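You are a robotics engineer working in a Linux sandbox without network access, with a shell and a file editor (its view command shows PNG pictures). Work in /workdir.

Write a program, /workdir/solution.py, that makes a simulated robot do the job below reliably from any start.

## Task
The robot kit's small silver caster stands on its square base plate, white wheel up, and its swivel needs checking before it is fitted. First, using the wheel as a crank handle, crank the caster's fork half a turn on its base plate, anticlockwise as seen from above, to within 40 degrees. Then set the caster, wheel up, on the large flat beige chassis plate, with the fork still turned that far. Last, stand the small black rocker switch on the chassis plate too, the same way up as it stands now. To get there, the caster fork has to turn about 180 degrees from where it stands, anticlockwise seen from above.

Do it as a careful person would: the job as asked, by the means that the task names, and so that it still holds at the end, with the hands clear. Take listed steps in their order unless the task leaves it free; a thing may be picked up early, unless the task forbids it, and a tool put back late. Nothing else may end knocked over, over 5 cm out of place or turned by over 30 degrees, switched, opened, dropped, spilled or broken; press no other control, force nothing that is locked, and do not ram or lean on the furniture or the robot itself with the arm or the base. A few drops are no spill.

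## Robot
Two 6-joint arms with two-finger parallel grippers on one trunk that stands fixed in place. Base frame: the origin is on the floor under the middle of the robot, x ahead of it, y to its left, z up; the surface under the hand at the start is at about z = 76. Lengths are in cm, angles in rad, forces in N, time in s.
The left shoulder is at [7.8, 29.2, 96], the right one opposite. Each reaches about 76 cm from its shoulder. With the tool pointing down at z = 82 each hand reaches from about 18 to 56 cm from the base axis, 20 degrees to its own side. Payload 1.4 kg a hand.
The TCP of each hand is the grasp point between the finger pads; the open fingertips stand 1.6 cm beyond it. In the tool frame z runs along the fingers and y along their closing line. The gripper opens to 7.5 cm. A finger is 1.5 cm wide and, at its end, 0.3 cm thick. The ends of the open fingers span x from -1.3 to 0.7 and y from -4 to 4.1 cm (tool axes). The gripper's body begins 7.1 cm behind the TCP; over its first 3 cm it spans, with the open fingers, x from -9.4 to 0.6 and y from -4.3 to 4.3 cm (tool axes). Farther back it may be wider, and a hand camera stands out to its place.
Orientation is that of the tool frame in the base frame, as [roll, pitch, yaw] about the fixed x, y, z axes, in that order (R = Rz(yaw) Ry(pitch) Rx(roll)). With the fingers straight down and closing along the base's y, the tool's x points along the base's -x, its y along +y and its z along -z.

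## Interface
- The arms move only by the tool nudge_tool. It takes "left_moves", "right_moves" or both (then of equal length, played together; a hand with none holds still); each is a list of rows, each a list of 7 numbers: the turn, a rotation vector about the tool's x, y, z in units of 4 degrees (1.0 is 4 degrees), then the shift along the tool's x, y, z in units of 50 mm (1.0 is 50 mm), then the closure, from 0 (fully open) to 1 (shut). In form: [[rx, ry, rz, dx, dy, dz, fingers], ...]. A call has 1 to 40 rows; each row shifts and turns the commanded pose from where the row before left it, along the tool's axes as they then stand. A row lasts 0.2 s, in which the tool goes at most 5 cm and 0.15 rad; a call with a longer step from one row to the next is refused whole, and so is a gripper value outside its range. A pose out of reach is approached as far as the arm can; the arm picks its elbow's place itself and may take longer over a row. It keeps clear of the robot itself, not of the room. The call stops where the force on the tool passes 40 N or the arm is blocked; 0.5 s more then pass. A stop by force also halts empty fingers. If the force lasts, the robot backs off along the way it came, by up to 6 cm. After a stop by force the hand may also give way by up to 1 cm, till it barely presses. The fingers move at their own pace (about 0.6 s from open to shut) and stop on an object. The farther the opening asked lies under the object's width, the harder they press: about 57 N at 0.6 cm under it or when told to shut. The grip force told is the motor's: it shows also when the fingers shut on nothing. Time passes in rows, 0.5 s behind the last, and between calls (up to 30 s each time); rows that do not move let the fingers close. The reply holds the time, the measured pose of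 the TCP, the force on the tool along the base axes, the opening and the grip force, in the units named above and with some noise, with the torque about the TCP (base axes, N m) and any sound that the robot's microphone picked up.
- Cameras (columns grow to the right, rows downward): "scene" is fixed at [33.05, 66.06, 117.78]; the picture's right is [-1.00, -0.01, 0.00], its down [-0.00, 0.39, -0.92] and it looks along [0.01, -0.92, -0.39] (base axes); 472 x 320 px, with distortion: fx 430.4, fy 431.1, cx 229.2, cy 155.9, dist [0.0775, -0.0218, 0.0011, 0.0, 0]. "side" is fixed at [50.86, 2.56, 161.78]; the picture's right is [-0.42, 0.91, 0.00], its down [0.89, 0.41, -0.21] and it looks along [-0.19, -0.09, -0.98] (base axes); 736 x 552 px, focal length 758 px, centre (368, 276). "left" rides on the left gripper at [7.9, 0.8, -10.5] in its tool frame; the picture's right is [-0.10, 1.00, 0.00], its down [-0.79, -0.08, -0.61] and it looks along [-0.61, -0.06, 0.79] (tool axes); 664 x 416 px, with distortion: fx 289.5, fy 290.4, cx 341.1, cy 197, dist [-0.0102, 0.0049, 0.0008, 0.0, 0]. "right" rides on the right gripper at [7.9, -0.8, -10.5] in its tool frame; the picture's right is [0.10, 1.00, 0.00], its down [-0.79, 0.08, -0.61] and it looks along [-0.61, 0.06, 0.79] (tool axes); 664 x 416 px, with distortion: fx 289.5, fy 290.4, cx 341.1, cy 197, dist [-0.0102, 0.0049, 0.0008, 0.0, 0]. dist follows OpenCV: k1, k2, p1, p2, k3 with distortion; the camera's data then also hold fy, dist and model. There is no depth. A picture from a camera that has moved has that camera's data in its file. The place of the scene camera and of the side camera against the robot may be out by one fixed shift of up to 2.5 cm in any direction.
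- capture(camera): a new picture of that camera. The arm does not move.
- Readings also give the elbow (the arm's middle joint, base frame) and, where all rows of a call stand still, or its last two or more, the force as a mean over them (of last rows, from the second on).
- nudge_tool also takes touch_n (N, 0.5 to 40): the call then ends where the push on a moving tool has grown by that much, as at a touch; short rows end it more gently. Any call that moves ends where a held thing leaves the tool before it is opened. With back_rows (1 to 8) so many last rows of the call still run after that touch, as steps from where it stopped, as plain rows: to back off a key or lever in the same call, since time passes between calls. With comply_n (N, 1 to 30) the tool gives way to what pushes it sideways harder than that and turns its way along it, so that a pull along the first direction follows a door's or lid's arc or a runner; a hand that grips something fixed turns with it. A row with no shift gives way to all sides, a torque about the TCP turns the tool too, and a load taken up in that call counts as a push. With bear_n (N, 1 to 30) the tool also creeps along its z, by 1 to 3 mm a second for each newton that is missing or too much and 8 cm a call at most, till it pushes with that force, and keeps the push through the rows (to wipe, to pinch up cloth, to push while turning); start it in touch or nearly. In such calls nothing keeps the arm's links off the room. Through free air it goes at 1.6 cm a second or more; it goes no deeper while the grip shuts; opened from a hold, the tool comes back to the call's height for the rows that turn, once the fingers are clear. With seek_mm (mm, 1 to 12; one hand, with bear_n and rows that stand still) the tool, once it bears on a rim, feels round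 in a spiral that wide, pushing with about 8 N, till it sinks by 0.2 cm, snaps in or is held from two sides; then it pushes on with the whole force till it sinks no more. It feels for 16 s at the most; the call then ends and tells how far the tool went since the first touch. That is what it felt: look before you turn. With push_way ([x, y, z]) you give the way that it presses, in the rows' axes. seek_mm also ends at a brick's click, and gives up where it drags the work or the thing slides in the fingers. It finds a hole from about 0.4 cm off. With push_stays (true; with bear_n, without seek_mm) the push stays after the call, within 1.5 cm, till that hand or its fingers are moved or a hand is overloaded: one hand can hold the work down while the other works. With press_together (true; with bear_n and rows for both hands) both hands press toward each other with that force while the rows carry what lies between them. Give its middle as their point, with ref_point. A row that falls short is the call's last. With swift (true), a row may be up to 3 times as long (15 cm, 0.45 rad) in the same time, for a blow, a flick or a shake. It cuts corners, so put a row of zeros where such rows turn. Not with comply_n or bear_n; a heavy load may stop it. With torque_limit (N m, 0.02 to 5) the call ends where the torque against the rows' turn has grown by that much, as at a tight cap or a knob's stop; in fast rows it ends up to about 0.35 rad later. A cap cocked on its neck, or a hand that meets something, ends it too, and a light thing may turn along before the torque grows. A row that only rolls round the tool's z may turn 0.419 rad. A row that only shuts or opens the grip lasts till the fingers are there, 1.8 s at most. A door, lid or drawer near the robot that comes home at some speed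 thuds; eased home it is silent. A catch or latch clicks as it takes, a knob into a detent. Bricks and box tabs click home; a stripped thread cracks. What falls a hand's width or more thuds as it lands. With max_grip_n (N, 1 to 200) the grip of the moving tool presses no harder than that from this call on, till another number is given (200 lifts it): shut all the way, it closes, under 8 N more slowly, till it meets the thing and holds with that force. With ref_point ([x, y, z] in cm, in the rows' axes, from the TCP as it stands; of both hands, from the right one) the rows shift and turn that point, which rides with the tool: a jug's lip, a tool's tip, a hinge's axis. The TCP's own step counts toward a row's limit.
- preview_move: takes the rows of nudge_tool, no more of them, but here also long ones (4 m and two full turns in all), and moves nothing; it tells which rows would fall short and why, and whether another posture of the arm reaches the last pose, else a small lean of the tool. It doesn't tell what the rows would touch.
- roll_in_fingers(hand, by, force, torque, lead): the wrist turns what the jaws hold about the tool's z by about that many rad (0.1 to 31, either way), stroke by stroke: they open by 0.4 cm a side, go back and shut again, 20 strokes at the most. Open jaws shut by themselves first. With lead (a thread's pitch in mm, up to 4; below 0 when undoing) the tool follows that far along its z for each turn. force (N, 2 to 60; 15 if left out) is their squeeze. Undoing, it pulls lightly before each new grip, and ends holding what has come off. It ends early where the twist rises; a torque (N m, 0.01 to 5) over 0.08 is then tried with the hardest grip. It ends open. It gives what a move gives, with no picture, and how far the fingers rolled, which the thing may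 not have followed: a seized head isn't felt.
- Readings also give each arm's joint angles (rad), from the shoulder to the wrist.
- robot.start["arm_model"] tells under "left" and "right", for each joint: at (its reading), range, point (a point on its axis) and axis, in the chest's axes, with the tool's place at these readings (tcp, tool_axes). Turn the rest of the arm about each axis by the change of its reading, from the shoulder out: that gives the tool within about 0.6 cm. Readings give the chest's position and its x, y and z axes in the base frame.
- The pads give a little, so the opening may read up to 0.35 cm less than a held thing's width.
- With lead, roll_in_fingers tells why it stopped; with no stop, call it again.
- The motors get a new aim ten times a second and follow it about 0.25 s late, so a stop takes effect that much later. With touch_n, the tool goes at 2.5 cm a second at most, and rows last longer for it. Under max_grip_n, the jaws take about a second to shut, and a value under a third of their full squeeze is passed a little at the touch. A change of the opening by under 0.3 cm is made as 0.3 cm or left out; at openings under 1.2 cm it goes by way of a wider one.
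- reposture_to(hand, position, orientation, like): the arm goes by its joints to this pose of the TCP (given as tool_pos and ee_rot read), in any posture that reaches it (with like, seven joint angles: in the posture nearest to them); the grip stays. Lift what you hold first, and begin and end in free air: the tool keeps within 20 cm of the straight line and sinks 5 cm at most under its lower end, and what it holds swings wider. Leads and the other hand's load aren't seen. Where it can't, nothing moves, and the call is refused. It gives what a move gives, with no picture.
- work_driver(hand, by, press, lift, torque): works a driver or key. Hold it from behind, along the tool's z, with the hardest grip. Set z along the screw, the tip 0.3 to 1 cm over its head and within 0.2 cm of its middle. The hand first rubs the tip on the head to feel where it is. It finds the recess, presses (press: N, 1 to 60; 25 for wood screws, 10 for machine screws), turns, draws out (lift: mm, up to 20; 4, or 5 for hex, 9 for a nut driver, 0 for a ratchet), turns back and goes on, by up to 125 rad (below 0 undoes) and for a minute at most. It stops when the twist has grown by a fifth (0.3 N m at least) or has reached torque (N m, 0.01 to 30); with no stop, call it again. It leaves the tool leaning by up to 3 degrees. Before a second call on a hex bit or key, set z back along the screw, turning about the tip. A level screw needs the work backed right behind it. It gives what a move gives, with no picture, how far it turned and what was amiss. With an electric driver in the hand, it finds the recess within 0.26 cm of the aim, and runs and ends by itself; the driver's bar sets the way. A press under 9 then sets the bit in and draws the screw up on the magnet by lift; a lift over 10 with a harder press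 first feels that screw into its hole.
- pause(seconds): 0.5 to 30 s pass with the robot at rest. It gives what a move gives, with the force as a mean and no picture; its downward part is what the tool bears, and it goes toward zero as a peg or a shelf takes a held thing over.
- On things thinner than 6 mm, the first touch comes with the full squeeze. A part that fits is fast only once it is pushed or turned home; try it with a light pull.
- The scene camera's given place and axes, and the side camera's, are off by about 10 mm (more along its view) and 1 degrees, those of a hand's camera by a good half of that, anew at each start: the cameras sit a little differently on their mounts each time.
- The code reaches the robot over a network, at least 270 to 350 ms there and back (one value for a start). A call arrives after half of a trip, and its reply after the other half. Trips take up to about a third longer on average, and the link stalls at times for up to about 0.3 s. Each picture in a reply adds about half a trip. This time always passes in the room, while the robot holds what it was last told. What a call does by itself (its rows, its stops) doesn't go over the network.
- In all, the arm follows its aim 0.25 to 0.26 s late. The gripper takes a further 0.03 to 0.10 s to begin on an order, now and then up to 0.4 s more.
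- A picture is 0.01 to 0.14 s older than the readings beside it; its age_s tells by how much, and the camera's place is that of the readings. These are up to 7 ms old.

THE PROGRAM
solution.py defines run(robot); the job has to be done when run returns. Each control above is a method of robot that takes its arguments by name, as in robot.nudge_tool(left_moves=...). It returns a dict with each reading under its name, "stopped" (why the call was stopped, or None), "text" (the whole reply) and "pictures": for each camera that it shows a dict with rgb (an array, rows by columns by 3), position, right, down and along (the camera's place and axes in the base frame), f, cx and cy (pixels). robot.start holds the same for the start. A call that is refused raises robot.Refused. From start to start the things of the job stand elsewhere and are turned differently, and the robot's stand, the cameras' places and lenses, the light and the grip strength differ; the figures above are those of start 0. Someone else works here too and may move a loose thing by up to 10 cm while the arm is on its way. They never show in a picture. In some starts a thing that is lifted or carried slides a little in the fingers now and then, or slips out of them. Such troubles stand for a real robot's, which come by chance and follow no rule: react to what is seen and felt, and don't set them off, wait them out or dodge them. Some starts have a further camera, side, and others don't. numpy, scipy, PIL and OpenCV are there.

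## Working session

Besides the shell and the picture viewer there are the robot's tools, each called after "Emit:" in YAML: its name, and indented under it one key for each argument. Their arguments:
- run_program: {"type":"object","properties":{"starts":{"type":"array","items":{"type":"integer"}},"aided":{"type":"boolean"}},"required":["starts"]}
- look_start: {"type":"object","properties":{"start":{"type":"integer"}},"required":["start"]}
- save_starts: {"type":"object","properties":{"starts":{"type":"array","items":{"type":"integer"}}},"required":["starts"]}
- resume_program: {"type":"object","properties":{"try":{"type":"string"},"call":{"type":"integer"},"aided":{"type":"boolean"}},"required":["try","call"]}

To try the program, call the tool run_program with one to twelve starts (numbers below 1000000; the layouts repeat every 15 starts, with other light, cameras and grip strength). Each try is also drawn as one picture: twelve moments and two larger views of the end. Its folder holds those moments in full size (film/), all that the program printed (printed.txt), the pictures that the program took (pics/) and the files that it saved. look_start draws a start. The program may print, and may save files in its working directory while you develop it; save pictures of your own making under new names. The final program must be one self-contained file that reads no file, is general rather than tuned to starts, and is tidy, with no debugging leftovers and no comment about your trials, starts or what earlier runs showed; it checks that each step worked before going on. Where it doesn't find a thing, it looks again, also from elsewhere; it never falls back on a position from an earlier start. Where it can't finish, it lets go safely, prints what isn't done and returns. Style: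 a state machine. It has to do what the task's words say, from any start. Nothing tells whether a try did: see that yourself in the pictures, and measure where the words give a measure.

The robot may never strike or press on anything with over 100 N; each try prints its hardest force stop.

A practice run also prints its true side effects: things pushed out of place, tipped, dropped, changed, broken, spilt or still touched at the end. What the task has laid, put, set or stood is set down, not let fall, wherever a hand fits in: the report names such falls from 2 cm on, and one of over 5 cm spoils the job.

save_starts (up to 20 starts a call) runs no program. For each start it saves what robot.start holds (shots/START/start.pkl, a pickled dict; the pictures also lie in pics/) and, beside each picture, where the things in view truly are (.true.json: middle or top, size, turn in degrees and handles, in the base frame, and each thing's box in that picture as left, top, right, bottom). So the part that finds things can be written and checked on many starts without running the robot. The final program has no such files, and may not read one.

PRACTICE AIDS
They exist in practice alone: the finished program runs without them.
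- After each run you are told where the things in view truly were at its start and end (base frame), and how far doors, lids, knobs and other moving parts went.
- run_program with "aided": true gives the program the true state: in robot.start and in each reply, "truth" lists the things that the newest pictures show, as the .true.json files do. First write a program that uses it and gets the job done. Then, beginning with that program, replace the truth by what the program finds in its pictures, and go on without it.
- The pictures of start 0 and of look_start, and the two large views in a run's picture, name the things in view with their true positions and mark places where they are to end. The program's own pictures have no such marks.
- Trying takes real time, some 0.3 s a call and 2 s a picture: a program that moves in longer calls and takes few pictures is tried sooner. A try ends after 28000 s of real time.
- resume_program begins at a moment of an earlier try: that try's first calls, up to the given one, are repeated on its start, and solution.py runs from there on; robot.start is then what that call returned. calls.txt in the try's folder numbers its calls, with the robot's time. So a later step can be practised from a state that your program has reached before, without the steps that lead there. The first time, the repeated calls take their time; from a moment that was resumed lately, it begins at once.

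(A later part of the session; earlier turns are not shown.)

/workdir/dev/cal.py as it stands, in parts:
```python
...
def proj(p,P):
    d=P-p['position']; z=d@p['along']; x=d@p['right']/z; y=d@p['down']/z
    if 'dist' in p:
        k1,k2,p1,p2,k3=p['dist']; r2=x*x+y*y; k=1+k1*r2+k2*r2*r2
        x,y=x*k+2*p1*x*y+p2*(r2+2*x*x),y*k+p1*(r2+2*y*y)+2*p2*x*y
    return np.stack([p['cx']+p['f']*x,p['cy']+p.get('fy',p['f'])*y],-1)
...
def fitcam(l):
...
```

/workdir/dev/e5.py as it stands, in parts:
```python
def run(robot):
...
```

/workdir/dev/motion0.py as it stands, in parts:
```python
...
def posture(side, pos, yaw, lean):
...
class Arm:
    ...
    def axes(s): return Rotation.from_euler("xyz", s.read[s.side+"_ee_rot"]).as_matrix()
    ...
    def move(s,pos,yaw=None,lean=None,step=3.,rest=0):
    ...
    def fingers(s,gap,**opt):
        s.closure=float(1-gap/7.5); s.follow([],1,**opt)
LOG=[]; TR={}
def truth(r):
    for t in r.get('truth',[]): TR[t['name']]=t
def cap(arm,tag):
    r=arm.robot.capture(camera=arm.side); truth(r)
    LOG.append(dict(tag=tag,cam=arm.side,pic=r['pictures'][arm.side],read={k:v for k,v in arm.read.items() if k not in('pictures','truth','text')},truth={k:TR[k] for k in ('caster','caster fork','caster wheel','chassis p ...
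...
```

```bash
cd /workdir
python - <<'E'
import json,glob,numpy as np,sys
sys.path.insert(0,'dev'); exec(open('dev/motion0.py').read())
for s in range(15):
    T={}
    for f in glob.glob(f'shots/{s}/pics/*.true.json'):
        for t in json.load(open(f))['things']: T[t['name']]=t
    c=np.array(T['caster']['centre']); w=np.array(T['caster wheel']['centre']); al=np.arctan2(w[1]-c[1],w[0]-c[0]); sw=T.get('rocker switch'); p=T['chassis plate']
    out=[]
    for side in('left','right'):
        for nm,off in(('cheek',0),('tread',np.pi/2)):
            best=None
            for k in(0,np.pi):
                for l in range(0,65,5):
                    st,ro=posture(side,np.array([w[0],w[1],79.3]),al+off+k,np.radians(l))
                    if st<50.5 and abs(ro)<1.95: best=l if best is None else min(best,l); break
            out.append(f'{side[0]}-{nm} {best}')
    so=[]
    for side in('left','right'):
        b=[]
        for k in range(4):
            for l in range(0,65,5):
                st,ro=posture(side,np.array([*sw['centre'][:2],79.]),np.radians(sw['yaw'])+k*np.pi/2,np.radians(l))
                if st<50.5 and abs(ro)<1.95: b.append(l); break
        so.append(min(b) if b else None)
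    print(s,'caster',c[:2],'al %4.0f'%np.degrees(al),*out,'| sw',sw['centre'][:2],sw['yaw'],so,'| pl',p['centre'][:2],p['yaw'])
E
```

```text
0 caster [41.3  8.1] al  -37 l-cheek 0 l-tread 0 r-cheek 0 r-tread 15 | sw [49.5, 9.6] 26.0 [0, 30] | pl [45.4, -6.9] -71.0
1 caster [50.6 21.1] al  -32 l-cheek 0 l-tread 0 r-cheek None r-tread 55 | sw [46.8, 2.8] -122.0 [0, 0] | pl [56.5, -19.6] -78.0
2 caster [59.  14.1] al  143 l-cheek 20 l-tread 25 r-cheek None r-tread 55 | sw [49.3, 12.2] -148.0 [0, 35] | pl [46.2, -17.8] 27.0
3 caster [50.4 -8.9] al  -53 l-cheek 35 l-tread None r-cheek 0 r-tread 5 | sw [52.6, -3.2] 15.0 [30, 15] | pl [47.0, -19.6] -1.0
4 caster [42.3  6. ] al -117 l-cheek 0 l-tread 0 r-cheek 5 r-tread 0 | sw [48.1, 0.5] 136.0 [0, 0] | pl [44.6, -20.4] 105.0
5 caster [54.8 -0.8] al   -4 l-cheek 30 l-tread 55 r-cheek 30 r-tread 40 | sw [38.8, 10.4] 19.0 [0, 15] | pl [46.2, -18.7] 157.0
6 caster [46.6 11.1] al  110 l-cheek 0 l-tread 0 r-cheek 50 r-tread 30 | sw [47.1, 5.7] -70.0 [0, 20] | pl [47.3, -11.9] 83.0
7 caster [60.5 20.8] al  118 l-cheek 25 l-tread 20 r-cheek None r-tread None | sw [41.9, 12.7] 49.0 [0, 20] | pl [48.8, -21.4] -122.0
8 caster [38.2 10.2] al  113 l-cheek 0 l-tread 0 r-cheek 15 r-tread 15 | sw [51.6, 1.2] 110.0 [20, 20] | pl [41.9, -13.6] -120.0
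9 caster [50.1  7.3] al  -23 l-cheek 10 l-tread 0 r-cheek 50 r-tread 30 | sw [43.8, -4.9] 144.0 [0, 0] | pl [53.0, -12.7] -90.0
10 caster [45.8 21.8] al  -48 l-cheek 0 l-tread 0 r-cheek None r-tread 45 | sw [40.0, 6.9] 32.0 [0, 0] | pl [42.1, -14.6] 108.0
11 caster [37.1 11.9] al -118 l-cheek 0 l-tread 0 r-cheek 10 r-tread 0 | sw [35.9, -5.2] 65.0 [0, 0] | pl [45.4, -20.3] 178.0
12 caster [66.   5.7] al  160 l-cheek 40 l-tread None r-cheek None r-tread None | sw [44.0, -3.2] -89.0 [10, 0] | pl [57.4, -8.5] -86.0
13 caster [53.  16.8] al  -48 l-cheek 10 l-tread 5 r-cheek None r-tread 50 | sw [42.0, 9.4] 7.0 [0, 15] | pl [50.4, -11.3] -72.0
14 caster [50.5 17.9] al  -98 l-cheek 0 l-tread 0 r-cheek 50 r-tread None | sw [51.4, 4.3] -173.0 [15, 25] | pl [53.7, -14.2] -24.0
```

```bash
cd /workdir; cat > dev/tips2.py <<'E'
import sys,pickle,cv2,numpy as np
from scipy.spatial.transform import Rotation as Rot
sys.path.insert(0,'dev'); from cal import proj
np.set_printoptions(precision=2,suppress=True,linewidth=200)
def apex(red,guess,win=32):
    x0,y0=int(guess[0]-win),int(guess[1]-win)
    c=red[y0:y0+2*win+30,x0:x0+2*win].astype(np.float32)
    lo,hi=np.percentile(c[-12:],10),np.percentile(c[:win],50)
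    c=cv2.resize(c,None,fx=4,fy=4,interpolation=cv2.INTER_LINEAR)
    m=(c<(lo+hi)/2).astype(np.uint8); n,lab,st,_=cv2.connectedComponentsWithStats(m)
    k=np.bincount(lab[-1][lab[-1]>0]).argmax(); ys,xs=np.nonzero(lab==k); top=ys.min()
    return np.array([x0+(xs[ys<top+8].mean()+.5)/4-.5,y0+(top)/4-.5])
shift={(21,'left'):[.6,-.9,-.83],(21,'right'):[-.15,.17,-.15],(22,'right'):[-.75,-.15,.32],(23,'left'):[.5,-.12,0],(23,'right'):[.3,-.05,0],(24,'left'):[.3,-.3,-.6],(24,'right'):[-.17,-.22,.3],(25,'left'):[-.25,.17,.3],(25,'right'):[.68,-.8,-.17],(26,'left'):[-.24,.46,.37],(26,'right'):[-.55,.1,.1],(27,'right'):[-.3,.15,-.13],(28,'left'):[0,.43,-.48],(28,'right'):[-.27,-.6,1.02]}
A=[]
for s in range(21,29):
    L=pickle.load(open(f'runs/006_start{s}/log.pkl','rb'))
    for cam in('left','right'):
        res=[]
        for tags,gap in((('survey open',),7.5),(('caster wheel','rocker switch','chassis plate'),4.5)):
            ls=[l for l in L if l['cam']==cam and l['tag'] in tags]; l=ls[0]; p=l['pic']
            red=np.max([l['pic']['rgb'][...,0] for l in ls],0)
            R=Rot.from_euler('xyz',l['read'][cam+'_ee_rot']).as_matrix(); t=np.array(l['read'][cam+'_tool_pos']); g=l['read'][cam+'_finger_gap']
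            px=[apex(red,proj(p,t+R@[.3,sg*(g/2+.15),1.6])) for sg in(-1,1)]
            rays=[R.T@((q[0]-p['cx'])/p['f']*p['right']+(q[1]-p['cy'])/p['fy']*p['down']+p['along']) for q in px]
            c=R.T@(p['position']-t)
            k=np.linalg.lstsq(np.c_[-rays[0],rays[1]],[0,g+.3,0],rcond=None); mid=c+(k[0][0]*rays[0]+k[0][1]*rays[1])/2
            res+=[g,mid,np.sqrt(k[1])]
            if gap==7.5 and (s,cam) in shift: A.append(mid+shift[s,cam])
        print(s,cam,c,*res,A[-1] if (s,cam) in shift else '')
print(np.mean(A,0),np.std(A,0))
E
python dev/tips2.py
```

```text
21 left [  7.89   0.86 -10.57] 7.5 [-0.12  0.29  2.17] [0.05] 4.44 [-0.05  0.41  2.15] [0.02] [ 0.48 -0.61  1.34]
21 right [  7.96  -0.85 -10.4 ] 7.5 [ 2.09 -0.38  0.21] [0.52] 4.47 [1.19 0.1  1.66] [0.02] [ 1.94 -0.21  0.06]
22 left [  7.81   0.86 -10.53] 7.51 [1.22 0.28 0.91] [0.03] 4.48 [1.22 0.38 0.91] [0.02] 
22 right [  7.94  -0.87 -10.49] 7.51 [ 1.4  -0.18  1.19] [0.03] 4.51 [ 1.5  -0.2   1.14] [0.02] [ 0.65 -0.33  1.51]
23 left [  8.01   0.85 -10.57] 7.5 [0.22 0.31 1.43] [0.01] 4.54 [0.47 0.44 1.42] [0.] [0.72 0.19 1.43]
23 right [  7.99  -0.77 -10.48] 7.5 [ 0.31 -0.28  1.44] [0.11] 4.49 [ 0.48 -0.26  1.41] [0.04] [ 0.61 -0.33  1.44]
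24 left [  7.93   0.86 -10.55] 7.5 [ 0.48 -0.01  2.  ] [0.08] 4.53 [0.52 0.   1.97] [0.03] [ 0.78 -0.31  1.4 ]
24 right [  7.83  -0.78 -10.4 ] 7.5 [0.97 0.46 1.13] [0.05] 4.53 [0.95 0.35 1.19] [0.03] [0.8  0.24 1.43]
25 left [  7.99   0.73 -10.59] 7.5 [1.15 0.1  0.73] [0.22] 4.46 [ 0.62 -0.15  1.3 ] [0.01] [0.9  0.27 1.03]
25 right [  7.94  -0.69 -10.46] 7.5 [ 1.92 -0.47 -0.39] [1.19] 4.5 [-0.2   0.36  1.75] [0.03] [ 2.6  -1.27 -0.56]
26 left [  7.84   0.86 -10.59] 7.5 [ 0.78 -0.55  1.16] [0.09] 4.53 [ 0.71 -0.37  1.14] [0.08] [ 0.54 -0.09  1.53]
26 right [  7.9   -0.84 -10.47] 7.5 [1.12 0.06 1.57] [0.55] 4.55 [ 0.99 -0.06  1.33] [0.] [0.57 0.16 1.67]
27 left [  7.78   0.84 -10.55] 7.5 [ 0.77 -0.32  1.71] [0.03] 4.56 [ 0.68 -0.11  1.78] [0.04] 
27 right [  7.97  -0.86 -10.48] 7.5 [ 0.78 -0.44  2.01] [0.7] 4.56 [ 0.8  -0.29  1.51] [0.08] [ 0.48 -0.29  1.88]
28 left [  8.02   0.79 -10.59] 7.5 [ 0.89 -0.03  1.8 ] [0.04] 4.45 [ 0.97 -0.1   1.77] [0.04] [0.89 0.4  1.32]
28 right [  7.94  -0.63 -10.41] 7.5 [0.75 0.51 0.41] [0.06] 4.45 [0.75 0.49 0.41] [0.01] [ 0.48 -0.09  1.43]
[ 0.89 -0.16  1.21] [0.59 0.42 0.63]
```

```bash
cd /workdir; mkdir -p src; cat > src/a_head.py <<'E'
"""Crank a caster's fork half a turn, then set the caster and a rocker switch on the chassis plate.

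Lengths are in cm, angles in rad and forces in N, in the robot's base frame. Everything is found
with the two hand cameras; the job itself is the state machine in class Job.
"""
from collections import namedtuple
from itertools import combinations, product

import cv2
import numpy as np
from scipy.optimize import least_squares
from scipy.spatial.transform import Rotation

BENCH_Z = 76.0
PLATE_Z = BENCH_Z + 0.3
FULL_GAP = 7.5


def wrap(angle, period=2 * np.pi):
    """The equivalent of an angle that lies nearest to zero."""
    return (angle + period / 2) % period - period / 2


def heading(angle):
    return np.array([np.cos(angle), np.sin(angle)])


def turn_z(angle):
    c, s = np.cos(angle), np.sin(angle)
    return np.array([[c, -s, 0], [s, c, 0], [0, 0, 1]])


def box(xs, ys, zs):
    return np.array(list(product(xs, ys, zs)), float)


def ring(radius, count=16):
    return radius * heading(np.arange(count) * 2 * np.pi / count).T


def prism(outline, zs):
    return np.array([(x, y, z) for x, y in outline for z in zs])

E
cat > src/b_view.py <<'E'

# ---------------------------------------------------------------- pictures

FINGER_APEX = np.array([0.68, 0.15, 1.5])   # the tip's corner nearest the camera, y from the pad
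FINGER_SECTIONS = [box((-0.5, 0.7), (0, 0.3), (1.6,)),
                   box((-1.6, 1.0), (0, 1.0), (-2.5,)),
                   box((-3.0, 2.0), (0, 3.0), (-7.1,))]
GRIPPER_BODY = box((-9.4, 0.9), (-7.5, 7.5), (-7.1, -7.6))


class View:
    """A hand camera's picture, with the pose of the hand that took it."""

    def __init__(self, picture, tcp, axes, gap, mount):
        self.rgb = picture["rgb"]
        self.height, self.width = self.rgb.shape[:2]
        self.focal = np.array([picture["f"], picture.get("fy", picture["f"])])
        self.centre = np.array([picture["cx"], picture["cy"]])
        self.dist = np.array(picture.get("dist", np.zeros(5)), float)
        self.tcp, self.axes, self.gap = tcp, axes, gap
        self.origin = tcp + axes @ mount[0]
        self.camera_axes = axes @ mount[1]
        self.log = np.log(self.rgb.astype(np.float32) + 20)
        self.clear = self._clear_of_gripper()

    def _distort(self, xy):
        k1, k2, p1, p2, k3 = self.dist
        x, y = xy[..., 0], xy[..., 1]
        r2 = np.minimum(x * x + y * y, 2.5)
        gain = 1 + r2 * (k1 + r2 * (k2 + r2 * k3))
        return np.stack([x * gain + 2 * p1 * x * y + p2 * (r2 + 2 * x * x),
                         y * gain + 2 * p2 * x * y + p1 * (r2 + 2 * y * y)], -1)

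    def project(self, points):
        local = (points - self.origin) @ self.camera_axes
        return self.centre + self.focal * self._distort(local[..., :2] / np.maximum(local[..., 2:], 0.5))

    def rays(self, pixels):
        seen = (np.asarray(pixels, float) - self.centre) / self.focal
        xy = seen
        for _ in range(3):
            xy = xy + seen - self._distort(xy)
        return np.insert(xy, 2, 1.0, axis=-1) @ self.camera_axes.T

    def sample(self, image, points):
        """An image's values at a grid of points, and which of the points are in sight."""
        u, v = np.moveaxis(self.project(points).astype(np.float32), -1, 0)
        in_sight = cv2.remap(self.clear, u, v, cv2.INTER_NEAREST) > 0
        return cv2.remap(image, u, v, cv2.INTER_LINEAR, borderMode=cv2.BORDER_REPLICATE), in_sight

    def _clear_of_gripper(self):
        solids = [GRIPPER_BODY]
        for side, (upper, lower) in product((-1, 1), zip(FINGER_SECTIONS, FINGER_SECTIONS[1:])):
            solids.append((np.vstack([upper, lower]) + (0, self.gap / 2, 0)) * (1, side, 1))
        clear = np.ones((self.height, self.width), np.uint8)
        for solid in solids:
            outline = cv2.convexHull(self.project(self.tcp + solid @ self.axes.T).round().astype(np.int32))
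            cv2.fillConvexPoly(clear, outline, 0)
        return cv2.erode(clear, np.ones((7, 7), np.uint8))


def on_level(origin, rays, z):
    """Where rays from the origin meet the level z."""
    return origin + rays * (z - origin[..., 2:]) / np.minimum(rays[..., 2:], -1e-3)


def given_mount(picture, tcp, axes):
    """The camera's place and axes in the tool frame, as the robot tells them."""
    camera_axes = np.column_stack([picture[key] for key in ("right", "down", "along")])
    return axes.T @ (picture["position"] - tcp), axes.T @ camera_axes


def find_apex(brightness, guess, reach=36):
    """The pixel of a dark fingertip that points up into a lighter background."""
    corner = np.round(guess).astype(int) - reach
    patch = brightness[corner[1]:corner[1] + 3 * reach, corner[0]:corner[0] + 2 * reach]
    level = (np.percentile(patch[-12:], 15) + np.percentile(patch[:reach], 25)) / 2
    dark = cv2.resize(patch.astype(np.float32), None, fx=4, fy=4) < level
    labels = cv2.connectedComponents(dark.astype(np.uint8))[1]
    rows, columns = np.nonzero(labels == np.bincount(labels[-1], dark[-1]).argmax())
    return corner + np.array([columns[rows < rows.min() + 8].mean() + 0.5, rows.min()]) / 4 - 0.5


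def mount_shift(views):
    """How far the camera sits off its given place (tool frame), from the fingertips; None if unsure."""
    view = views[0]
    brightness = np.max([v.rgb[..., 0] for v in views], axis=0)
    tips = np.array([view.tcp + view.axes @ ((FINGER_APEX + (0, view.gap / 2, 0)) * (1, side, 1))
                     for side in (-1, 1)])
    rays = view.rays([find_apex(brightness, pixel) for pixel in view.project(tips)])
    sides = np.column_stack([-rays[0], rays[1]])
    depths = np.linalg.lstsq(sides, tips[1] - tips[0], rcond=None)[0]
    misfit = np.linalg.norm(sides @ depths - (tips[1] - tips[0]))
    shift = view.axes.T @ (tips.mean(0) - view.origin - depths @ rays / 2)
    return shift if misfit < 0.2 and np.linalg.norm(shift) < 2.0 else None


def hand_skew(views):
    """The rotation from the hand's read axes to its true ones: it makes the bench's views agree."""
    sift = cv2.SIFT_create(contrastThreshold=0.015)
    features = [sift.detectAndCompute(cv2.cvtColor(v.rgb, cv2.COLOR_RGB2GRAY), v.clear) for v in views]
    sightings = []
    for i, j in combinations(range(len(views)), 2):
        if min(len(features[i][0]), len(features[j][0])) < 2:
            continue
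        for best, second in cv2.BFMatcher().knnMatch(features[i][1], features[j][1], k=2):
            if best.distance < 0.75 * second.distance:
                sightings.append([(views[k].tcp, views[k].origin - views[k].tcp, views[k].rays(features[k][0][n].pt))
                                  for k, n in ((i, best.queryIdx), (j, best.trainIdx))])
    if len(sightings) < 20:
        return None
    tcps, offsets, rays = np.moveaxis(np.array(sightings), 2, 0)

    def disagreement(rotvec):
        skew = Rotation.from_rotvec(rotvec).as_matrix()
        origins = tcps + offsets @ skew.T
        spots = on_level(origins, rays @ skew.T, BENCH_Z + 0.1)
        distance = np.linalg.norm(spots - origins, axis=-1).mean(1, keepdims=True)
        return ((spots[:, 0] - spots[:, 1])[:, :2] * 30 / distance).ravel()

    rotvec = np.zeros(3)
    for scale in (1.0, 0.3, 0.1):
        rotvec = least_squares(disagreement, rotvec, loss="arctan", f_scale=scale).x
    agreeing = np.sum(np.linalg.norm(disagreement(rotvec).reshape(-1, 2), axis=1) < 0.4)
    return Rotation.from_rotvec(rotvec).as_matrix() if agreeing >= 15 and np.linalg.norm(rotvec) < 0.2 else None

E
cat > dev/ds.py <<'E'
# dataset helper: calibrated views from a log
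import pickle,sys,glob
exec(''.join(open(f).read() for f in sorted(glob.glob('/workdir/src/[a-c]_*.py'))))
np.set_printoptions(precision=2,suppress=True,linewidth=200)
def rd(l):
    c=l['cam']; r=l['read']; return np.array(r[c+'_tool_pos']),Rotation.from_euler('xyz',r[c+'_ee_rot']).as_matrix(),r[c+'_finger_gap']
def load(run,verbose=False):
    L=pickle.load(open(run+'/log.pkl','rb'))
    for cam in('left','right'):
        ls=[l for l in L if l['cam']==cam]; 
        if not ls: continue
        m=given_mount(ls[0]['pic'],*rd(ls[0])[:2])
        hv=[View(l['pic'],*rd(l),m) for l in ls if 4<rd(l)[2]<5]
        sh=mount_shift(hv); m=(m[0]+(sh if sh is not None else 0),m[1])
        sk=hand_skew([View(l['pic'],*rd(l),m) for l in ls if l['tag'].startswith('survey')])
        if verbose: print(run[-2:],cam,sh,None if sk is None else np.degrees(Rotation.from_matrix(sk).as_rotvec()))
        if sk is None: sk=np.eye(3)
        for l in ls:
            t,R,g=rd(l); l['view']=View(l['pic'],t,sk@R,g,m)
    return L
if __name__=='__main__':
    for r in sys.argv[1:]: load(r,True)
E
time python dev/ds.py runs/006_start2[1-8]
```

```text
21 left [ 0.74 -0.3  -0.6 ] [-4.12  3.41  0.45]
21 right [-0.4  -0.18 -0.05] [ 2.24 -0.17 -1.81]
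22 left [-0.57 -0.28  0.62] [-0.58  4.42 -4.61]
22 right [-0.74  0.19  0.35] [-1.1  -0.87  2.79]
23 left [ 0.4  -0.31  0.11] [-0.52  0.42 -2.12]
23 right [0.34 0.28 0.1 ] [-0.93 -3.95 -3.82]
24 left [ 0.17  0.01 -0.45] [-1.65  0.05  1.23]
24 right [-0.32 -0.45  0.41] [ 0.88 -0.37  0.89]
25 left [0.04 0.12 0.19] [ 1.52  0.18 -0.14]
25 right [ 0.88 -0.43 -0.25] [-3.01 -2.63 -2.11]
26 left [-0.11  0.55  0.36] [ 0.17 -0.54  1.41]
26 right [-0.34  0.03  0.17] [-1.59 -1.64  0.38]
27 left [-0.1   0.32 -0.24] [-0.37 -1.1   0.85]
27 right [-0.07  0.3   0.01] [-1.55  0.25  3.01]
28 left [-0.23  0.03 -0.23] [ 0.6  -4.95  4.66]
28 right [-0.09 -0.5   1.17] [-0.84 -0.58 -1.57]
real	0m3.145s
user	0m3.715s
sys	0m0.625s
```

```bash
cd /workdir; cat > dev/e6.py <<'E'
def run(robot):
    truth(robot.start)
    A={s:Arm(robot,s) for s in('left','right')}
    sg={'left':1,'right':-1}
    for s,a in A.items(): a.move([32,sg[s]*40,96],0,0)
    for s,a in A.items():
        a.fingers(4.5)
        for x,y in((33,20),(44,16),(43,2),(33,0)):
            a.move([x,sg[s]*y,93],0,.2,rest=2); cap(a,'survey')
        a.move([32,sg[s]*40,96],0,0)
    pickle.dump(LOG,open('log.pkl','wb'))
E
cat dev/motion0.py dev/e6.py > solution.py; python - <<'E'
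exec(open('/workdir/dev/motion0.py').read())
for x,y in((33,20),(44,16),(43,2),(33,0)): print(posture('left',np.array([x,y,93.]),0,.2))
E
```

```text
(np.float64(33.95904410755597), np.float64(0.336535910403251))
(np.float64(43.672621005926885), np.float64(0.3381787735795265))
(np.float64(48.96762588250351), np.float64(0.6252608224357247))
(np.float64(43.6756232575253), np.float64(0.8095610457935412))
```

Emit:
run_program:
  starts: [30,31,32,33,34,35,42,44]
  aided: true

```text
start 30: the program ran to its end; ended at 38 s after 22 calls; force stops 0; side effects: none; picture: runs/008_start30/film.png
truly, at the start (base frame, cm): caster fork middle [41.4, 8.0, 76.7], turned to -0.0 degrees (shut 0.0, open 360.0); caster middle [41.3, 8.1, 76.1], turned -110.0 degrees; chassis plate middle [45.4, -6.9, 76.1], turned -71.0 degrees; rocker switch middle [49.5, 9.6, 76.7], turned 26.0 degrees; caster wheel middle [42.5, 7.2, 78.0], turned to 0.0 degrees (shut 0.0, open 360.0); rocker middle [49.5, 9.6, 77.5], turned to 11.0 degrees (shut 11.0, open -11.0); sprung contact middle [65.0, 16.2, 78.9], slid to 0.0 (shut 0.0, open 0.3); test key middle [65.6, 10.6, 78.3], slid to -0.0 (shut 0.0, open 0.3); battery clip middle [64.0, 31.2, 76.3], turned -95.0 degrees; battery lead middle [63.6, 34.8, 76.2]; cell tester middle [67.5, 13.2, 77.6], turned -90.0 degrees; ribbon end middle [67.7, 27.2, 76.3], turned to -0.0 degrees (shut 0.0, open 75.0); ribbon end middle [67.8, 28.7, 76.3], turned to -0.0 degrees (shut 0.0, open 75.0); cross screwdriver middle [70.0, 4.5, 77.5], turned -4.0 degrees; barrel plug middle [66.4, 37.5, 76.4], turned -89.0 degrees; ribbon span middle [70.6, 27.8, 76.4], turned to -0.8 degrees (shut 0.0, open 75.0)
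truly, at the end (base frame, cm): caster fork middle [41.4, 8.0, 76.7], turned to -0.0 degrees (shut 0.0, open 360.0); caster middle [41.3, 8.1, 76.1], turned -110.0 degrees; chassis plate middle [45.4, -6.9, 76.1], turned -71.0 degrees; rocker switch middle [49.5, 9.6, 76.7], turned 26.0 degrees; pliers middle [46.8, -51.8, 76.8], turned -20.0 degrees; sponge middle [41.0, -66.0, 77.6]; battery lead middle [63.6, 34.8, 76.2]; battery clip middle [64.0, 31.2, 76.3], turned -95.0 degrees; 9 volt battery middle [65.7, 42.3, 76.8], turned -90.0 degrees; AA battery middle [65.3, 46.2, 76.7], turned 0.0 degrees; caster wheel middle [42.5, 7.2, 78.0], turned to 0.0 degrees (shut 0.0, open 360.0); AA battery middle [65.3, 47.6, 76.7], turned 0.0 degrees; AA battery middle [65.3, 49.1, 76.7], turned 0.0 degrees; kitchen scale tare button middle [50.4, -70.5, 77.9], slid to -0.0 (shut 0.0, open 0.2); AA battery middle [65.3, 50.5, 76.7], turned 0.0 degrees; solder reel middle [67.2, -37.6, 77.3], turned -90.0 degrees
truly, parts that move: caster fork turns from 0 (shut) to 360 (open) degrees: -0 at the start, -0 to -0 on the way, -0 at the end; caster wheel turns from 0 (shut) to 360 (open) degrees: 0 at the start, 0 to 0 on the way, 0 at the end; rocker turns from 11 (shut) to -11 (open) degrees: 11 at the start, 11 to 11 on the way, 11 at the end; sprung contact slides from 0 (shut) to 3 (open) mm: 0 at the start, 0 to 0 on the way, 0 at the end; test key slides from 0 (shut) to 3 (open) mm: -0 at the start, -0 to -0 on the way, -0 at the end; ribbon end turns from 0 (shut) to 75 (open) degrees: -0 at the start, -0 to -0 on the way, -0 at the end; ribbon end turns from 0 (shut) to 75 (open) degrees: -0 at the start, -0 to -0 on the way, -0 at the end; ribbon span turns from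 0 (shut) to 75 (open) degrees: -0.8 at the start, -0.8 to -0.8 on the way, -0.8 at the end

start 31: the program ran to its end; ended at 37 s after 22 calls; force stops 0; side effects: none; picture: runs/008_start31/film.png
truly, at the start (base frame, cm): caster fork middle [50.7, 21.0, 76.7], turned to -0.0 degrees (shut 0.0, open 360.0); caster middle [50.6, 21.1, 76.1], turned -104.0 degrees; chassis plate middle [56.5, -19.6, 76.1], turned -78.0 degrees; rocker switch middle [46.8, 2.8, 76.7], turned -122.0 degrees; rocker middle [46.8, 2.8, 77.5], turned to 11.0 degrees (shut 11.0, open -11.0); caster wheel middle [51.9, 20.3, 78.0], turned to 0.0 degrees (shut 0.0, open 360.0)
truly, at the end (base frame, cm): caster fork middle [50.7, 21.0, 76.7], turned to -0.0 degrees (shut 0.0, open 360.0); caster middle [50.6, 21.1, 76.1], turned -104.0 degrees; chassis plate middle [56.5, -19.6, 76.1], turned -78.0 degrees; rocker switch middle [46.8, 2.8, 76.7], turned -122.0 degrees; pliers middle [56.8, -51.7, 76.8], turned -20.0 degrees; caster wheel middle [51.9, 20.3, 78.0], turned to 0.0 degrees (shut 0.0, open 360.0); sponge middle [51.0, -66.0, 77.6]; rocker middle [46.8, 2.8, 77.5], turned to 11.0 degrees (shut 11.0, open -11.0)
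truly, parts that move: caster fork turns from 0 (shut) to 360 (open) degrees: -0 at the start, -0 to -0 on the way, -0 at the end; rocker turns from 11 (shut) to -11 (open) degrees: 11 at the start, 11 to 11 on the way, 11 at the end; caster wheel turns from 0 (shut) to 360 (open) degrees: 0 at the start, 0 to 0 on the way, 0 at the end; test key slides from 0 (shut) to 3 (open) mm: -0 at the start, -0 to -0 on the way, -0 at the end; ribbon end turns from 0 (shut) to 75 (open) degrees: -0 at the start, -0 to -0 on the way, -0 at the end; ribbon end turns from 0 (shut) to 75 (open) degrees: -0 at the start, -0 to -0 on the way, -0 at the end; sprung contact slides from 0 (shut) to 3 (open) mm: 0 at the start, 0 to 0 on the way, 0 at the end

start 32: the program ran to its end; ended at 38 s after 22 calls; force stops 0; side effects: none; picture: runs/008_start32/film.png
truly, at the start (base frame, cm): caster fork middle [58.9, 14.2, 76.7], turned to -0.0 degrees (shut 0.0, open 360.0); caster middle [59.0, 14.1, 76.1], turned 70.0 degrees; chassis plate middle [46.2, -17.8, 76.1], turned 27.0 degrees; rocker switch middle [49.3, 12.2, 76.7], turned -148.0 degrees; rocker middle [49.3, 12.2, 77.5], turned to 11.0 degrees (shut 11.0, open -11.0); caster wheel middle [57.8, 15.0, 78.0], turned to 0.0 degrees (shut 0.0, open 360.0); sprung contact middle [70.0, 16.2, 78.9], slid to 0.0 (shut 0.0, open 0.3); test key middle [70.6, 10.6, 78.3], slid to -0.0 (shut 0.0, open 0.3); battery clip middle [69.0, 31.2, 76.3], turned -95.0 degrees; cell tester middle [72.5, 13.2, 77.6], turned -90.0 degrees; battery lead middle [68.6, 34.8, 76.2]; ribbon end middle [72.7, 27.2, 76.3], turned to -0.0 degrees (shut 0.0, open 75.0); ribbon end middle [72.8, 28.7, 76.3], turned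 to -0.0 degrees (shut 0.0, open 75.0); cross screwdriver middle [75.0, 4.5, 77.5], turned -4.0 degrees
truly, at the end (base frame, cm): caster fork middle [58.9, 14.2, 76.7], turned to -0.0 degrees (shut 0.0, open 360.0); caster middle [59.0, 14.1, 76.1], turned 70.0 degrees; chassis plate middle [46.2, -17.8, 76.1], turned 27.0 degrees; rocker switch middle [49.3, 12.2, 76.7], turned -148.0 degrees; pliers middle [51.8, -51.7, 76.8], turned -20.0 degrees; sponge middle [46.0, -66.0, 77.6]; rocker middle [49.3, 12.2, 77.5], turned to 11.0 degrees (shut 11.0, open -11.0); caster wheel middle [57.8, 15.0, 78.0], turned to 0.0 degrees (shut 0.0, open 360.0); battery lead middle [68.6, 34.8, 76.2]; kitchen scale tare button middle [55.4, -70.5, 77.9], slid to -0.0 (shut 0.0, open 0.2); battery clip middle [69.0, 31.2, 76.3], turned -95.0 degrees; 9 volt battery middle [70.7, 42.3, 76.8], turned -90.0 degrees; AA battery middle [70.3, 46.2, 76.7], turned 0.0 degrees; AA battery middle [70.3, 47.7, 76.7], turned 0.0 degrees; AA battery middle [70.3, 49.1, 76.7], turned 0.0 degrees; barrel plug middle [71.4, 37.5, 76.4], turned -89.0 degrees
truly, parts that move: caster fork turns from 0 (shut) to 360 (open) degrees: -0 at the start, -0 to -0 on the way, -0 at the end; rocker turns from 11 (shut) to -11 (open) degrees: 11 at the start, 11 to 11 on the way, 11 at the end; caster wheel turns from 0 (shut) to 360 (open) degrees: 0 at the start, 0 to 0 on the way, 0 at the end; sprung contact slides from 0 (shut) to 3 (open) mm: 0 at the start, 0 to 0 on the way, 0 at the end; test key slides from 0 (shut) to 3 (open) mm: -0 at the start, -0 to -0 on the way, -0 at the end; ribbon end turns from 0 (shut) to 75 (open) degrees: -0 at the start, -0 to -0 on the way, -0 at the end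; ribbon end turns from 0 (shut) to 75 (open) degrees: -0 at the start, -0 to -0 on the way, -0 at the end; ribbon span turns from 0 (shut) to 75 (open) degrees: -0.8 at the start, -0.8 to -0.8 on the way, -0.8 at the end

start 33: the program ran to its end; ended at 37 s after 22 calls; force stops 0; side effects: none; picture: runs/008_start33/film.png
truly, at the start (base frame, cm): caster fork middle [50.5, -9.0, 76.7], turned to -0.0 degrees (shut 0.0, open 360.0); caster middle [50.4, -8.9, 76.1], turned -125.0 degrees; chassis plate middle [47.0, -19.6, 76.1], turned -1.0 degrees; rocker switch middle [52.6, -3.2, 76.7], turned 15.0 degrees; caster wheel middle [51.3, -10.1, 78.0], turned to 0.0 degrees (shut 0.0, open 360.0); rocker middle [52.6, -3.2, 77.5], turned to 11.0 degrees (shut 11.0, open -11.0); wire offcut middle [68.8, -13.2, 77.5], turned -104.0 degrees; wire offcut middle [70.0, -13.5, 77.5], turned -92.0 degrees; steel parts dish middle [70.0, -13.5, 78.1], turned -90.0 degrees; wire offcut middle [71.2, -13.8, 77.5], turned -80.0 degrees; pliers middle [51.8, -56.8, 76.8], turned -20.0 degrees; soldering tile middle [71.5, -31.5, 76.3], turned -88.0 degrees
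truly, at the end (base frame, cm): caster fork middle [50.5, -9.0, 76.7], turned to -0.0 degrees (shut 0.0, open 360.0); caster middle [50.4, -8.9, 76.1], turned -125.0 degrees; chassis plate middle [47.0, -19.6, 76.1], turned -1.0 degrees; rocker switch middle [52.6, -3.2, 76.7], turned 15.0 degrees; pliers middle [51.8, -56.8, 76.8], turned -20.0 degrees; sponge middle [46.0, -71.0, 77.6]; caster wheel middle [51.3, -10.1, 78.0], turned to 0.0 degrees (shut 0.0, open 360.0); battery lead middle [68.6, 29.8, 76.2]; AA battery middle [70.3, 41.2, 76.7], turned 0.0 degrees; AA battery middle [70.3, 42.6, 76.7], turned 0.0 degrees; AA battery middle [70.3, 44.1, 76.7], turned 0.0 degrees; 9 volt battery middle [70.7, 37.3, 76.8], turned -90.0 degrees; AA battery middle [70.3, 45.5, 76.7], turned 0.0 degrees; red lead middle [69.7, 50.8, 77.1]; battery clip middle [69.0, 26.2, 76.3], turned -95.0 degrees; solder reel middle [72.2, -42.6, 77.3], turned -90.0 degrees
truly, parts that move: caster fork turns from 0 (shut) to 360 (open) degrees: -0 at the start, -0 to -0 on the way, -0 at the end; caster wheel turns from 0 (shut) to 360 (open) degrees: 0 at the start, 0 to 0 on the way, 0 at the end; rocker turns from 11 (shut) to -11 (open) degrees: 11 at the start, 11 to 11 on the way, 11 at the end; test key slides from 0 (shut) to 3 (open) mm: -0 at the start, -0 to -0 on the way, -0 at the end; ribbon end turns from 0 (shut) to 75 (open) degrees: -0 at the start, -0 to -0 on the way, -0 at the end; ribbon end turns from 0 (shut) to 75 (open) degrees: -0 at the start, -0 to -0 on the way, -0 at the end; ribbon span turns from 0 (shut) to 75 (open) degrees: -0.8 at the start, -0.8 to -0.8 on the way, -0.8 at the end; ribbon span turns from 0 (shut) to 75 (open) degrees: -0.7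 at the start, -0.7 to -0.7 on the way, -0.7 at the end

start 34: the program ran to its end; ended at 38 s after 22 calls; force stops 0; side effects: none; picture: runs/008_start34/film.png
truly, at the start (base frame, cm): caster fork middle [42.2, 5.9, 76.7], turned to -0.0 degrees (shut 0.0, open 360.0); caster middle [42.3, 6.0, 76.1], turned 171.0 degrees; chassis plate middle [44.6, -20.4, 76.1], turned 105.0 degrees; rocker switch middle [48.1, 0.5, 76.7], turned 136.0 degrees; caster wheel middle [41.6, 4.6, 78.0], turned to 0.0 degrees (shut 0.0, open 360.0); rocker middle [48.1, 0.5, 77.5], turned to 11.0 degrees (shut 11.0, open -11.0); wire offcut middle [63.8, -13.2, 77.5], turned -104.0 degrees; wire offcut middle [65.0, -13.5, 77.5], turned -92.0 degrees; steel parts dish middle [65.0, -13.5, 78.1], turned -90.0 degrees; wire offcut middle [66.2, -13.8, 77.5], turned -80.0 degrees; soldering tile middle [66.5, -31.5, 76.3], turned -88.0 degrees; solder reel middle [67.2, -42.6, 77.3], turned -90.0 degrees; pliers middle [46.8, -56.8, 76.8], turned -20.0 degrees; cross screwdriver middle [70.0, -0.5, 77.5], turned -4.0 degrees; test key middle [65.6, 5.6, 78.3], slid to -0.0 (shut 0.0, open 0.3); sprung contact middle [65.0, 11.2, 78.9], slid to 0.0 (shut 0.0, open 0.3)
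truly, at the end (base frame, cm): caster fork middle [42.2, 5.9, 76.7], turned to -0.0 degrees (shut 0.0, open 360.0); caster middle [42.3, 6.0, 76.1], turned 171.0 degrees; chassis plate middle [44.6, -20.4, 76.1], turned 105.0 degrees; rocker switch middle [48.1, 0.5, 76.7], turned 136.0 degrees; pliers middle [46.8, -56.8, 76.8], turned -20.0 degrees; sponge middle [41.0, -71.0, 77.6]; AA battery middle [65.3, 41.2, 76.7], turned 0.0 degrees; AA battery middle [65.3, 42.6, 76.7], turned 0.0 degrees; AA battery middle [65.3, 44.1, 76.7], turned 0.0 degrees; battery lead middle [63.6, 29.8, 76.2]; 9 volt battery middle [65.7, 37.3, 76.8], turned -90.0 degrees; AA battery middle [65.3, 45.5, 76.7], turned 0.0 degrees; red lead middle [64.7, 50.8, 77.1]; solder reel middle [67.2, -42.6, 77.3], turned -90.0 degrees; battery clip middle [64.0, 26.2, 76.3], turned -95.0 degrees; battery holder middle [65.3, 51.3, 76.7], turned -90.0 degrees
truly, parts that move: caster fork turns from 0 (shut) to 360 (open) degrees: -0 at the start, -0 to -0 on the way, -0 at the end; caster wheel turns from 0 (shut) to 360 (open) degrees: 0 at the start, 0 to 0 on the way, 0 at the end; rocker turns from 11 (shut) to -11 (open) degrees: 11 at the start, 11 to 11 on the way, 11 at the end; test key slides from 0 (shut) to 3 (open) mm: -0 at the start, -0 to -0 on the way, -0 at the end; sprung contact slides from 0 (shut) to 3 (open) mm: 0 at the start, 0 to 0 on the way, 0 at the end; ribbon end turns from 0 (shut) to 75 (open) degrees: -0 at the start, -0 to -0 on the way, -0 at the end; ribbon end turns from 0 (shut) to 75 (open) degrees: -0 at the start, -0 to -0 on the way, -0 at the end; ribbon span turns from 0 (shut) to 75 (open) degrees: -0.8 at the start, -0.8 to -0.8 on the way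, -0.8 at the end

start 35: the program ran to its end; ended at 36 s after 22 calls; force stops 0; side effects: none; picture: runs/008_start35/film.png
truly, at the start (base frame, cm): caster fork middle [54.9, -0.8, 76.7], turned to -0.0 degrees (shut 0.0, open 360.0); caster middle [54.8, -0.8, 76.1], turned -75.0 degrees; chassis plate middle [46.2, -18.7, 76.1], turned 157.0 degrees; rocker switch middle [38.8, 10.4, 76.7], turned 19.0 degrees; rocker middle [38.8, 10.4, 77.5], turned to 11.0 degrees (shut 11.0, open -11.0); caster wheel middle [56.3, -0.9, 78.0], turned to 0.0 degrees (shut 0.0, open 360.0); wire offcut middle [68.8, -13.2, 77.5], turned -104.0 degrees; wire offcut middle [70.0, -13.5, 77.5], turned -92.0 degrees; steel parts dish middle [70.0, -13.5, 78.1], turned -90.0 degrees; sprung contact middle [70.0, 11.2, 78.9], slid to 0.0 (shut 0.0, open 0.3)
truly, at the end (base frame, cm): caster fork middle [54.9, -0.8, 76.7], turned to -0.0 degrees (shut 0.0, open 360.0); caster middle [54.8, -0.8, 76.1], turned -75.0 degrees; chassis plate middle [46.2, -18.7, 76.1], turned 157.0 degrees; rocker switch middle [38.8, 10.4, 76.7], turned 19.0 degrees; pliers middle [51.8, -56.8, 76.8], turned -20.0 degrees; rocker middle [38.8, 10.4, 77.5], turned to 11.0 degrees (shut 11.0, open -11.0); sponge middle [46.0, -71.0, 77.6]; battery lead middle [68.6, 29.8, 76.2]; AA battery middle [70.3, 41.2, 76.7], turned 0.0 degrees; AA battery middle [70.3, 42.6, 76.7], turned 0.0 degrees; AA battery middle [70.3, 44.1, 76.7], turned 0.0 degrees; 9 volt battery middle [70.7, 37.3, 76.8], turned -90.0 degrees; AA battery middle [70.3, 45.5, 76.7], turned 0.0 degrees; red lead middle [69.7, 50.8, 77.1]; battery clip middle [69.0, 26.2, 76.3], turned -95.0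 degrees; solder reel middle [72.2, -42.6, 77.3], turned -90.0 degrees
truly, parts that move: caster fork turns from 0 (shut) to 360 (open) degrees: -0 at the start, -0 to -0 on the way, -0 at the end; rocker turns from 11 (shut) to -11 (open) degrees: 11 at the start, 11 to 11 on the way, 11 at the end; caster wheel turns from 0 (shut) to 360 (open) degrees: 0 at the start, 0 to 0 on the way, 0 at the end; sprung contact slides from 0 (shut) to 3 (open) mm: 0 at the start, 0 to 0 on the way, 0 at the end; test key slides from 0 (shut) to 3 (open) mm: -0 at the start, -0 to -0 on the way, -0 at the end; ribbon end turns from 0 (shut) to 75 (open) degrees: -0 at the start, -0 to -0 on the way, -0 at the end; ribbon end turns from 0 (shut) to 75 (open) degrees: -0 at the start, -0 to -0 on the way, -0 at the end; ribbon span turns from 0 (shut) to 75 (open) degrees: -0.8 at the start, -0.8 to -0.8 on the way, -0.8 at the end

start 42: the program ran to its end; ended at 39 s after 22 calls; force stops 0; side effects: none; picture: runs/008_start42/film.png
truly, at the start (base frame, cm): caster fork middle [65.9, 5.7, 76.7], turned to -0.0 degrees (shut 0.0, open 360.0); caster middle [66.0, 5.7, 76.1], turned 88.0 degrees; chassis plate middle [57.4, -8.5, 76.1], turned -86.0 degrees; rocker switch middle [44.0, -3.2, 76.7], turned -89.0 degrees; rocker middle [44.0, -3.2, 77.5], turned to 11.0 degrees (shut 11.0, open -11.0); caster wheel middle [64.6, 6.2, 78.0], turned to 0.0 degrees (shut 0.0, open 360.0)
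truly, at the end (base frame, cm): caster fork middle [65.9, 5.7, 76.7], turned to -0.0 degrees (shut 0.0, open 360.0); caster middle [66.0, 5.7, 76.1], turned 88.0 degrees; chassis plate middle [57.4, -8.5, 76.1], turned -86.0 degrees; rocker switch middle [44.0, -3.2, 76.7], turned -89.0 degrees; pliers middle [56.8, -51.8, 76.8], turned -20.0 degrees; sponge middle [51.0, -66.0, 77.6]; rocker middle [44.0, -3.2, 77.5], turned to 11.0 degrees (shut 11.0, open -11.0)
truly, parts that move: caster fork turns from 0 (shut) to 360 (open) degrees: -0 at the start, -0 to -0 on the way, -0 at the end; rocker turns from 11 (shut) to -11 (open) degrees: 11 at the start, 11 to 11 on the way, 11 at the end; caster wheel turns from 0 (shut) to 360 (open) degrees: 0 at the start, 0 to 0 on the way, 0 at the end; sprung contact slides from 0 (shut) to 3 (open) mm: 0 at the start, 0 to 0 on the way, 0 at the end; test key slides from 0 (shut) to 3 (open) mm: -0 at the start, -0 to -0 on the way, -0 at the end

start 44: the program ran to its end; ended at 37 s after 22 calls; force stops 0; side effects: none; picture: runs/008_start44/film.png
truly, at the start (base frame, cm): caster fork middle [50.5, 17.8, 76.7], turned to -0.0 degrees (shut 0.0, open 360.0); caster middle [50.5, 17.9, 76.1], turned -171.0 degrees; chassis plate middle [53.7, -14.2, 76.1], turned -24.0 degrees; rocker switch middle [51.4, 4.3, 76.7], turned -173.0 degrees; rocker middle [51.4, 4.3, 77.5], turned to 11.0 degrees (shut 11.0, open -11.0); caster wheel middle [50.3, 16.4, 78.0], turned to 0.0 degrees (shut 0.0, open 360.0)
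truly, at the end (base frame, cm): caster fork middle [50.5, 17.8, 76.7], turned to -0.0 degrees (shut 0.0, open 360.0); caster middle [50.5, 17.9, 76.1], turned -171.0 degrees; chassis plate middle [53.7, -14.2, 76.1], turned -24.0 degrees; rocker switch middle [51.4, 4.3, 76.7], turned -173.0 degrees; pliers middle [56.8, -46.7, 76.8], turned -20.0 degrees; sponge middle [51.0, -61.0, 77.6]; caster wheel middle [50.3, 16.4, 78.0], turned to 0.0 degrees (shut 0.0, open 360.0); kitchen scale tare button middle [60.4, -65.5, 77.9], slid to -0.0 (shut 0.0, open 0.2); rocker middle [51.4, 4.3, 77.5], turned to 11.0 degrees (shut 11.0, open -11.0)
truly, parts that move: caster fork turns from 0 (shut) to 360 (open) degrees: -0 at the start, -0 to -0 on the way, -0 at the end; rocker turns from 11 (shut) to -11 (open) degrees: 11 at the start, 11 to 11 on the way, 11 at the end; caster wheel turns from 0 (shut) to 360 (open) degrees: 0 at the start, 0 to 0 on the way, 0 at the end; sprung contact slides from 0 (shut) to 3 (open) mm: 0 at the start, 0 to 0 on the way, 0 at the end; test key slides from 0 (shut) to 3 (open) mm: -0 at the start, -0 to -0 on the way, -0 at the end; kitchen scale tare button slides from 0 (shut) to 2 (open) mm: -0 at the start, -0 to -0 on the way, -0 at the end
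```

```bash
cd /workdir; cat > dev/t_skew.py <<'E'
import sys; sys.path.insert(0,'dev')
from ds import *
import os,cal
ref=pickle.load(open('dev/ref.pkl','rb')) if os.path.exists('dev/ref.pkl') else {}
def skew2(views,prior):
    sift = cv2.SIFT_create(contrastThreshold=0.015)
    features = [sift.detectAndCompute(cv2.cvtColor(v.rgb, cv2.COLOR_RGB2GRAY), v.clear) for v in views]
    idx=[];rays=[]
    for i, j in combinations(range(len(views)), 2):
        for best, second in cv2.BFMatcher().knnMatch(features[i][1], features[j][1], k=2):
            if best.distance < 0.75 * second.distance:
                idx.append((i,j)); rays.append([views[k].rays(features[k][0][n].pt) for k, n in ((i, best.queryIdx), (j, best.trainIdx))])
    idx=np.array(idx); rays=np.array(rays); tcps=np.array([v.tcp for v in views]); off=np.array([v.origin-v.tcp for v in views])
    def dis(x):
        skew=Rotation.from_rotvec(x[:3]).as_matrix(); o=(tcps+off@skew.T+x[3:].reshape(-1,3)*prior)[idx]
        spots=on_level(o,rays@skew.T,76.1); d=np.linalg.norm(spots-o,axis=-1).mean(1,keepdims=True)
        return ((spots[:,0]-spots[:,1])[:,:2]*(30/d)**2)
    x=np.zeros(3+3*len(views))
    for sc in(1.5,.5,.2,.1):
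        for it in range(2):
            w=1/(1+(np.linalg.norm(dis(x),axis=1,keepdims=True)/sc)**2)
            x=least_squares(lambda x:np.append(dis(x)*w/np.sqrt((w**2).sum())/.02,x[3:]),x).x
    return np.degrees(x[:3]),(np.linalg.norm(dis(x),axis=1)<.3).sum(),len(idx)
E=[]
for run in sys.argv[1:]:
    L=load(run)
    for cam in('left','right'):
        ls=[l for l in L if l['cam']==cam]
        if (run,cam) not in ref:
            fs=[]
            for l in ls:
                l['truth']=L[-1]['truth']; f=cal.fitcam(l)
                if f and f[1]<.22: fs.append(np.degrees(f[0][3:]))
            ref[run,cam]=np.median(fs,0) if fs else np.full(3,np.nan)
        m=given_mount(ls[0]['pic'],*rd(ls[0])[:2]); sh=mount_shift([View(l['pic'],*rd(l),m) for l in ls]); m=(m[0]+sh,m[1])
        vs=[View(l['pic'],*rd(l),m) for l in ls]
        a=np.degrees(Rotation.from_matrix(hand_skew(vs)).as_rotvec()); b=skew2(vs,.2); c=skew2(vs,.6)
        r=ref[run,cam]; print(run[-2:],cam,sh,r,a-r,b[0]-r,c[0]-r,b[1:]); E.append([a-r,b[0]-r,c[0]-r])
pickle.dump(ref,open('dev/ref.pkl','wb')); print(np.sqrt(np.nanmean(np.array(E)**2,0)),np.nanmean(E,0))
E
time python dev/t_skew.py runs/008_*
```

```text
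30 left [ 0.44  0.2  -0.01] [ 0.03 -2.25  0.25] [-1.43  0.88 -0.26] [-0.41  1.14  0.33] [-0.21  1.4   0.27] (np.int64(482), 701)
30 right [-0.02  0.66 -0.77] [ 1.72 -1.64  1.64] [ 1.9   2.37 -0.91] [ 0.64  1.09 -1.12] [-0.17  0.07 -0.85] (np.int64(512), 828)
31 left [-0.28  0.26  0.46] [-0.72 -2.81  1.42] [-1.59  0.88 -0.33] [-0.56  1.36  0.42] [-0.69  1.79  0.55] (np.int64(478), 679)
31 right [-0.55  0.15  0.14] [-0.42 -0.05 -0.81] [ 0.08 -0.23 -0.27] [ 0.27 -0.34 -0.08] [-0.28 -0.41  0.25] (np.int64(442), 635)
32 left [0.24 0.11 0.12] [3.04 2.74 0.94] [ 1.2  -1.33  3.44] [-0.1  -2.4   0.13] [ 1.22 -1.11 -0.68] (np.int64(237), 534)
32 right [ 0.14 -0.33 -0.39] [ 4.99 -1.87  0.39] [ 3.24  1.12 -1.99] [ 1.61  1.58 -1.75] [ 0.39  1.66 -1.58] (np.int64(378), 719)
33 left [ 0.53  0.49 -0.54] [-0.24  0.41  2.96] [-1.3  -0.68 -0.4 ] [-0.59 -0.49 -0.3 ] [ 0.16 -0.4  -0.61] (np.int64(497), 711)
33 right [ 0.21 -0.28 -0.93] [ 2.63  0.34 -3.68] [ 1.05 -0.49 -0.77] [ 0.52 -0.68 -0.89] [ 0.12 -0.56 -0.71] (np.int64(545), 734)
34 left [-0.07  0.42  0.88] [2.54 0.33 0.34] [ 0.7  -1.25  0.81] [ 0.28 -0.32 -0.87] [ 0.07  0.1  -1.05] (np.int64(380), 590)
34 right [-0.25  0.2   0.06] [-2.12  2.64  2.14] [-2.58 -2.12 -1.36] [-0.93 -1.86  0.28] [-0.04 -1.06  0.59] (np.int64(283), 705)
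35 left [ 0.14 -0.14 -0.44] [ 0.23 -0.6   1.7 ] [-0.16 -0.14  0.57] [-0.01  0.34  0.4 ] [0.16 0.71 0.31] (np.int64(517), 696)
35 right [0.08 0.43 0.24] [-0.05  1.37 -0.44] [-0.75 -1.17  0.04] [ 0.53 -1.04  0.55] [-0.02 -1.27  0.91] (np.int64(454), 792)
42 left [-0.27 -0.17  0.62] [-0.69 -2.96 -0.89] [-2.25  1.1  -0.34] [-0.67  1.4   0.6 ] [-0.76  1.63  0.74] (np.int64(362), 554)
42 right [ 0.03 -0.03 -0.12] [-1.86 -0.64  3.6 ] [-0.63 -0.28  0.32] [0.01 0.27 0.06] [ 0.27  0.7  -0.12] (np.int64(538), 760)
44 left [ 0.49 -0.3  -0.59] [0.56 0.98 1.67] [-1.57  1.03 -0.57] [-1.08  0.19 -0.35] [ 0.85 -0.62 -0.35] (np.int64(320), 549)
44 right [0.05 0.58 0.97] [ 1.02 -2.03  2.35] [2.16 1.89 0.35] [ 0.8   1.14 -0.89] [ 0.7   1.03 -1.04] (np.int64(550), 875)
[[1.64 1.23 1.15]
 [0.69 1.16 0.71]
 [0.51 1.05 0.76]] [[-0.12  0.1  -0.1 ]
 [ 0.02  0.09 -0.22]
 [ 0.11  0.23 -0.21]]
real	1m27.512s
user	2m41.934s
sys	0m1.577s
```

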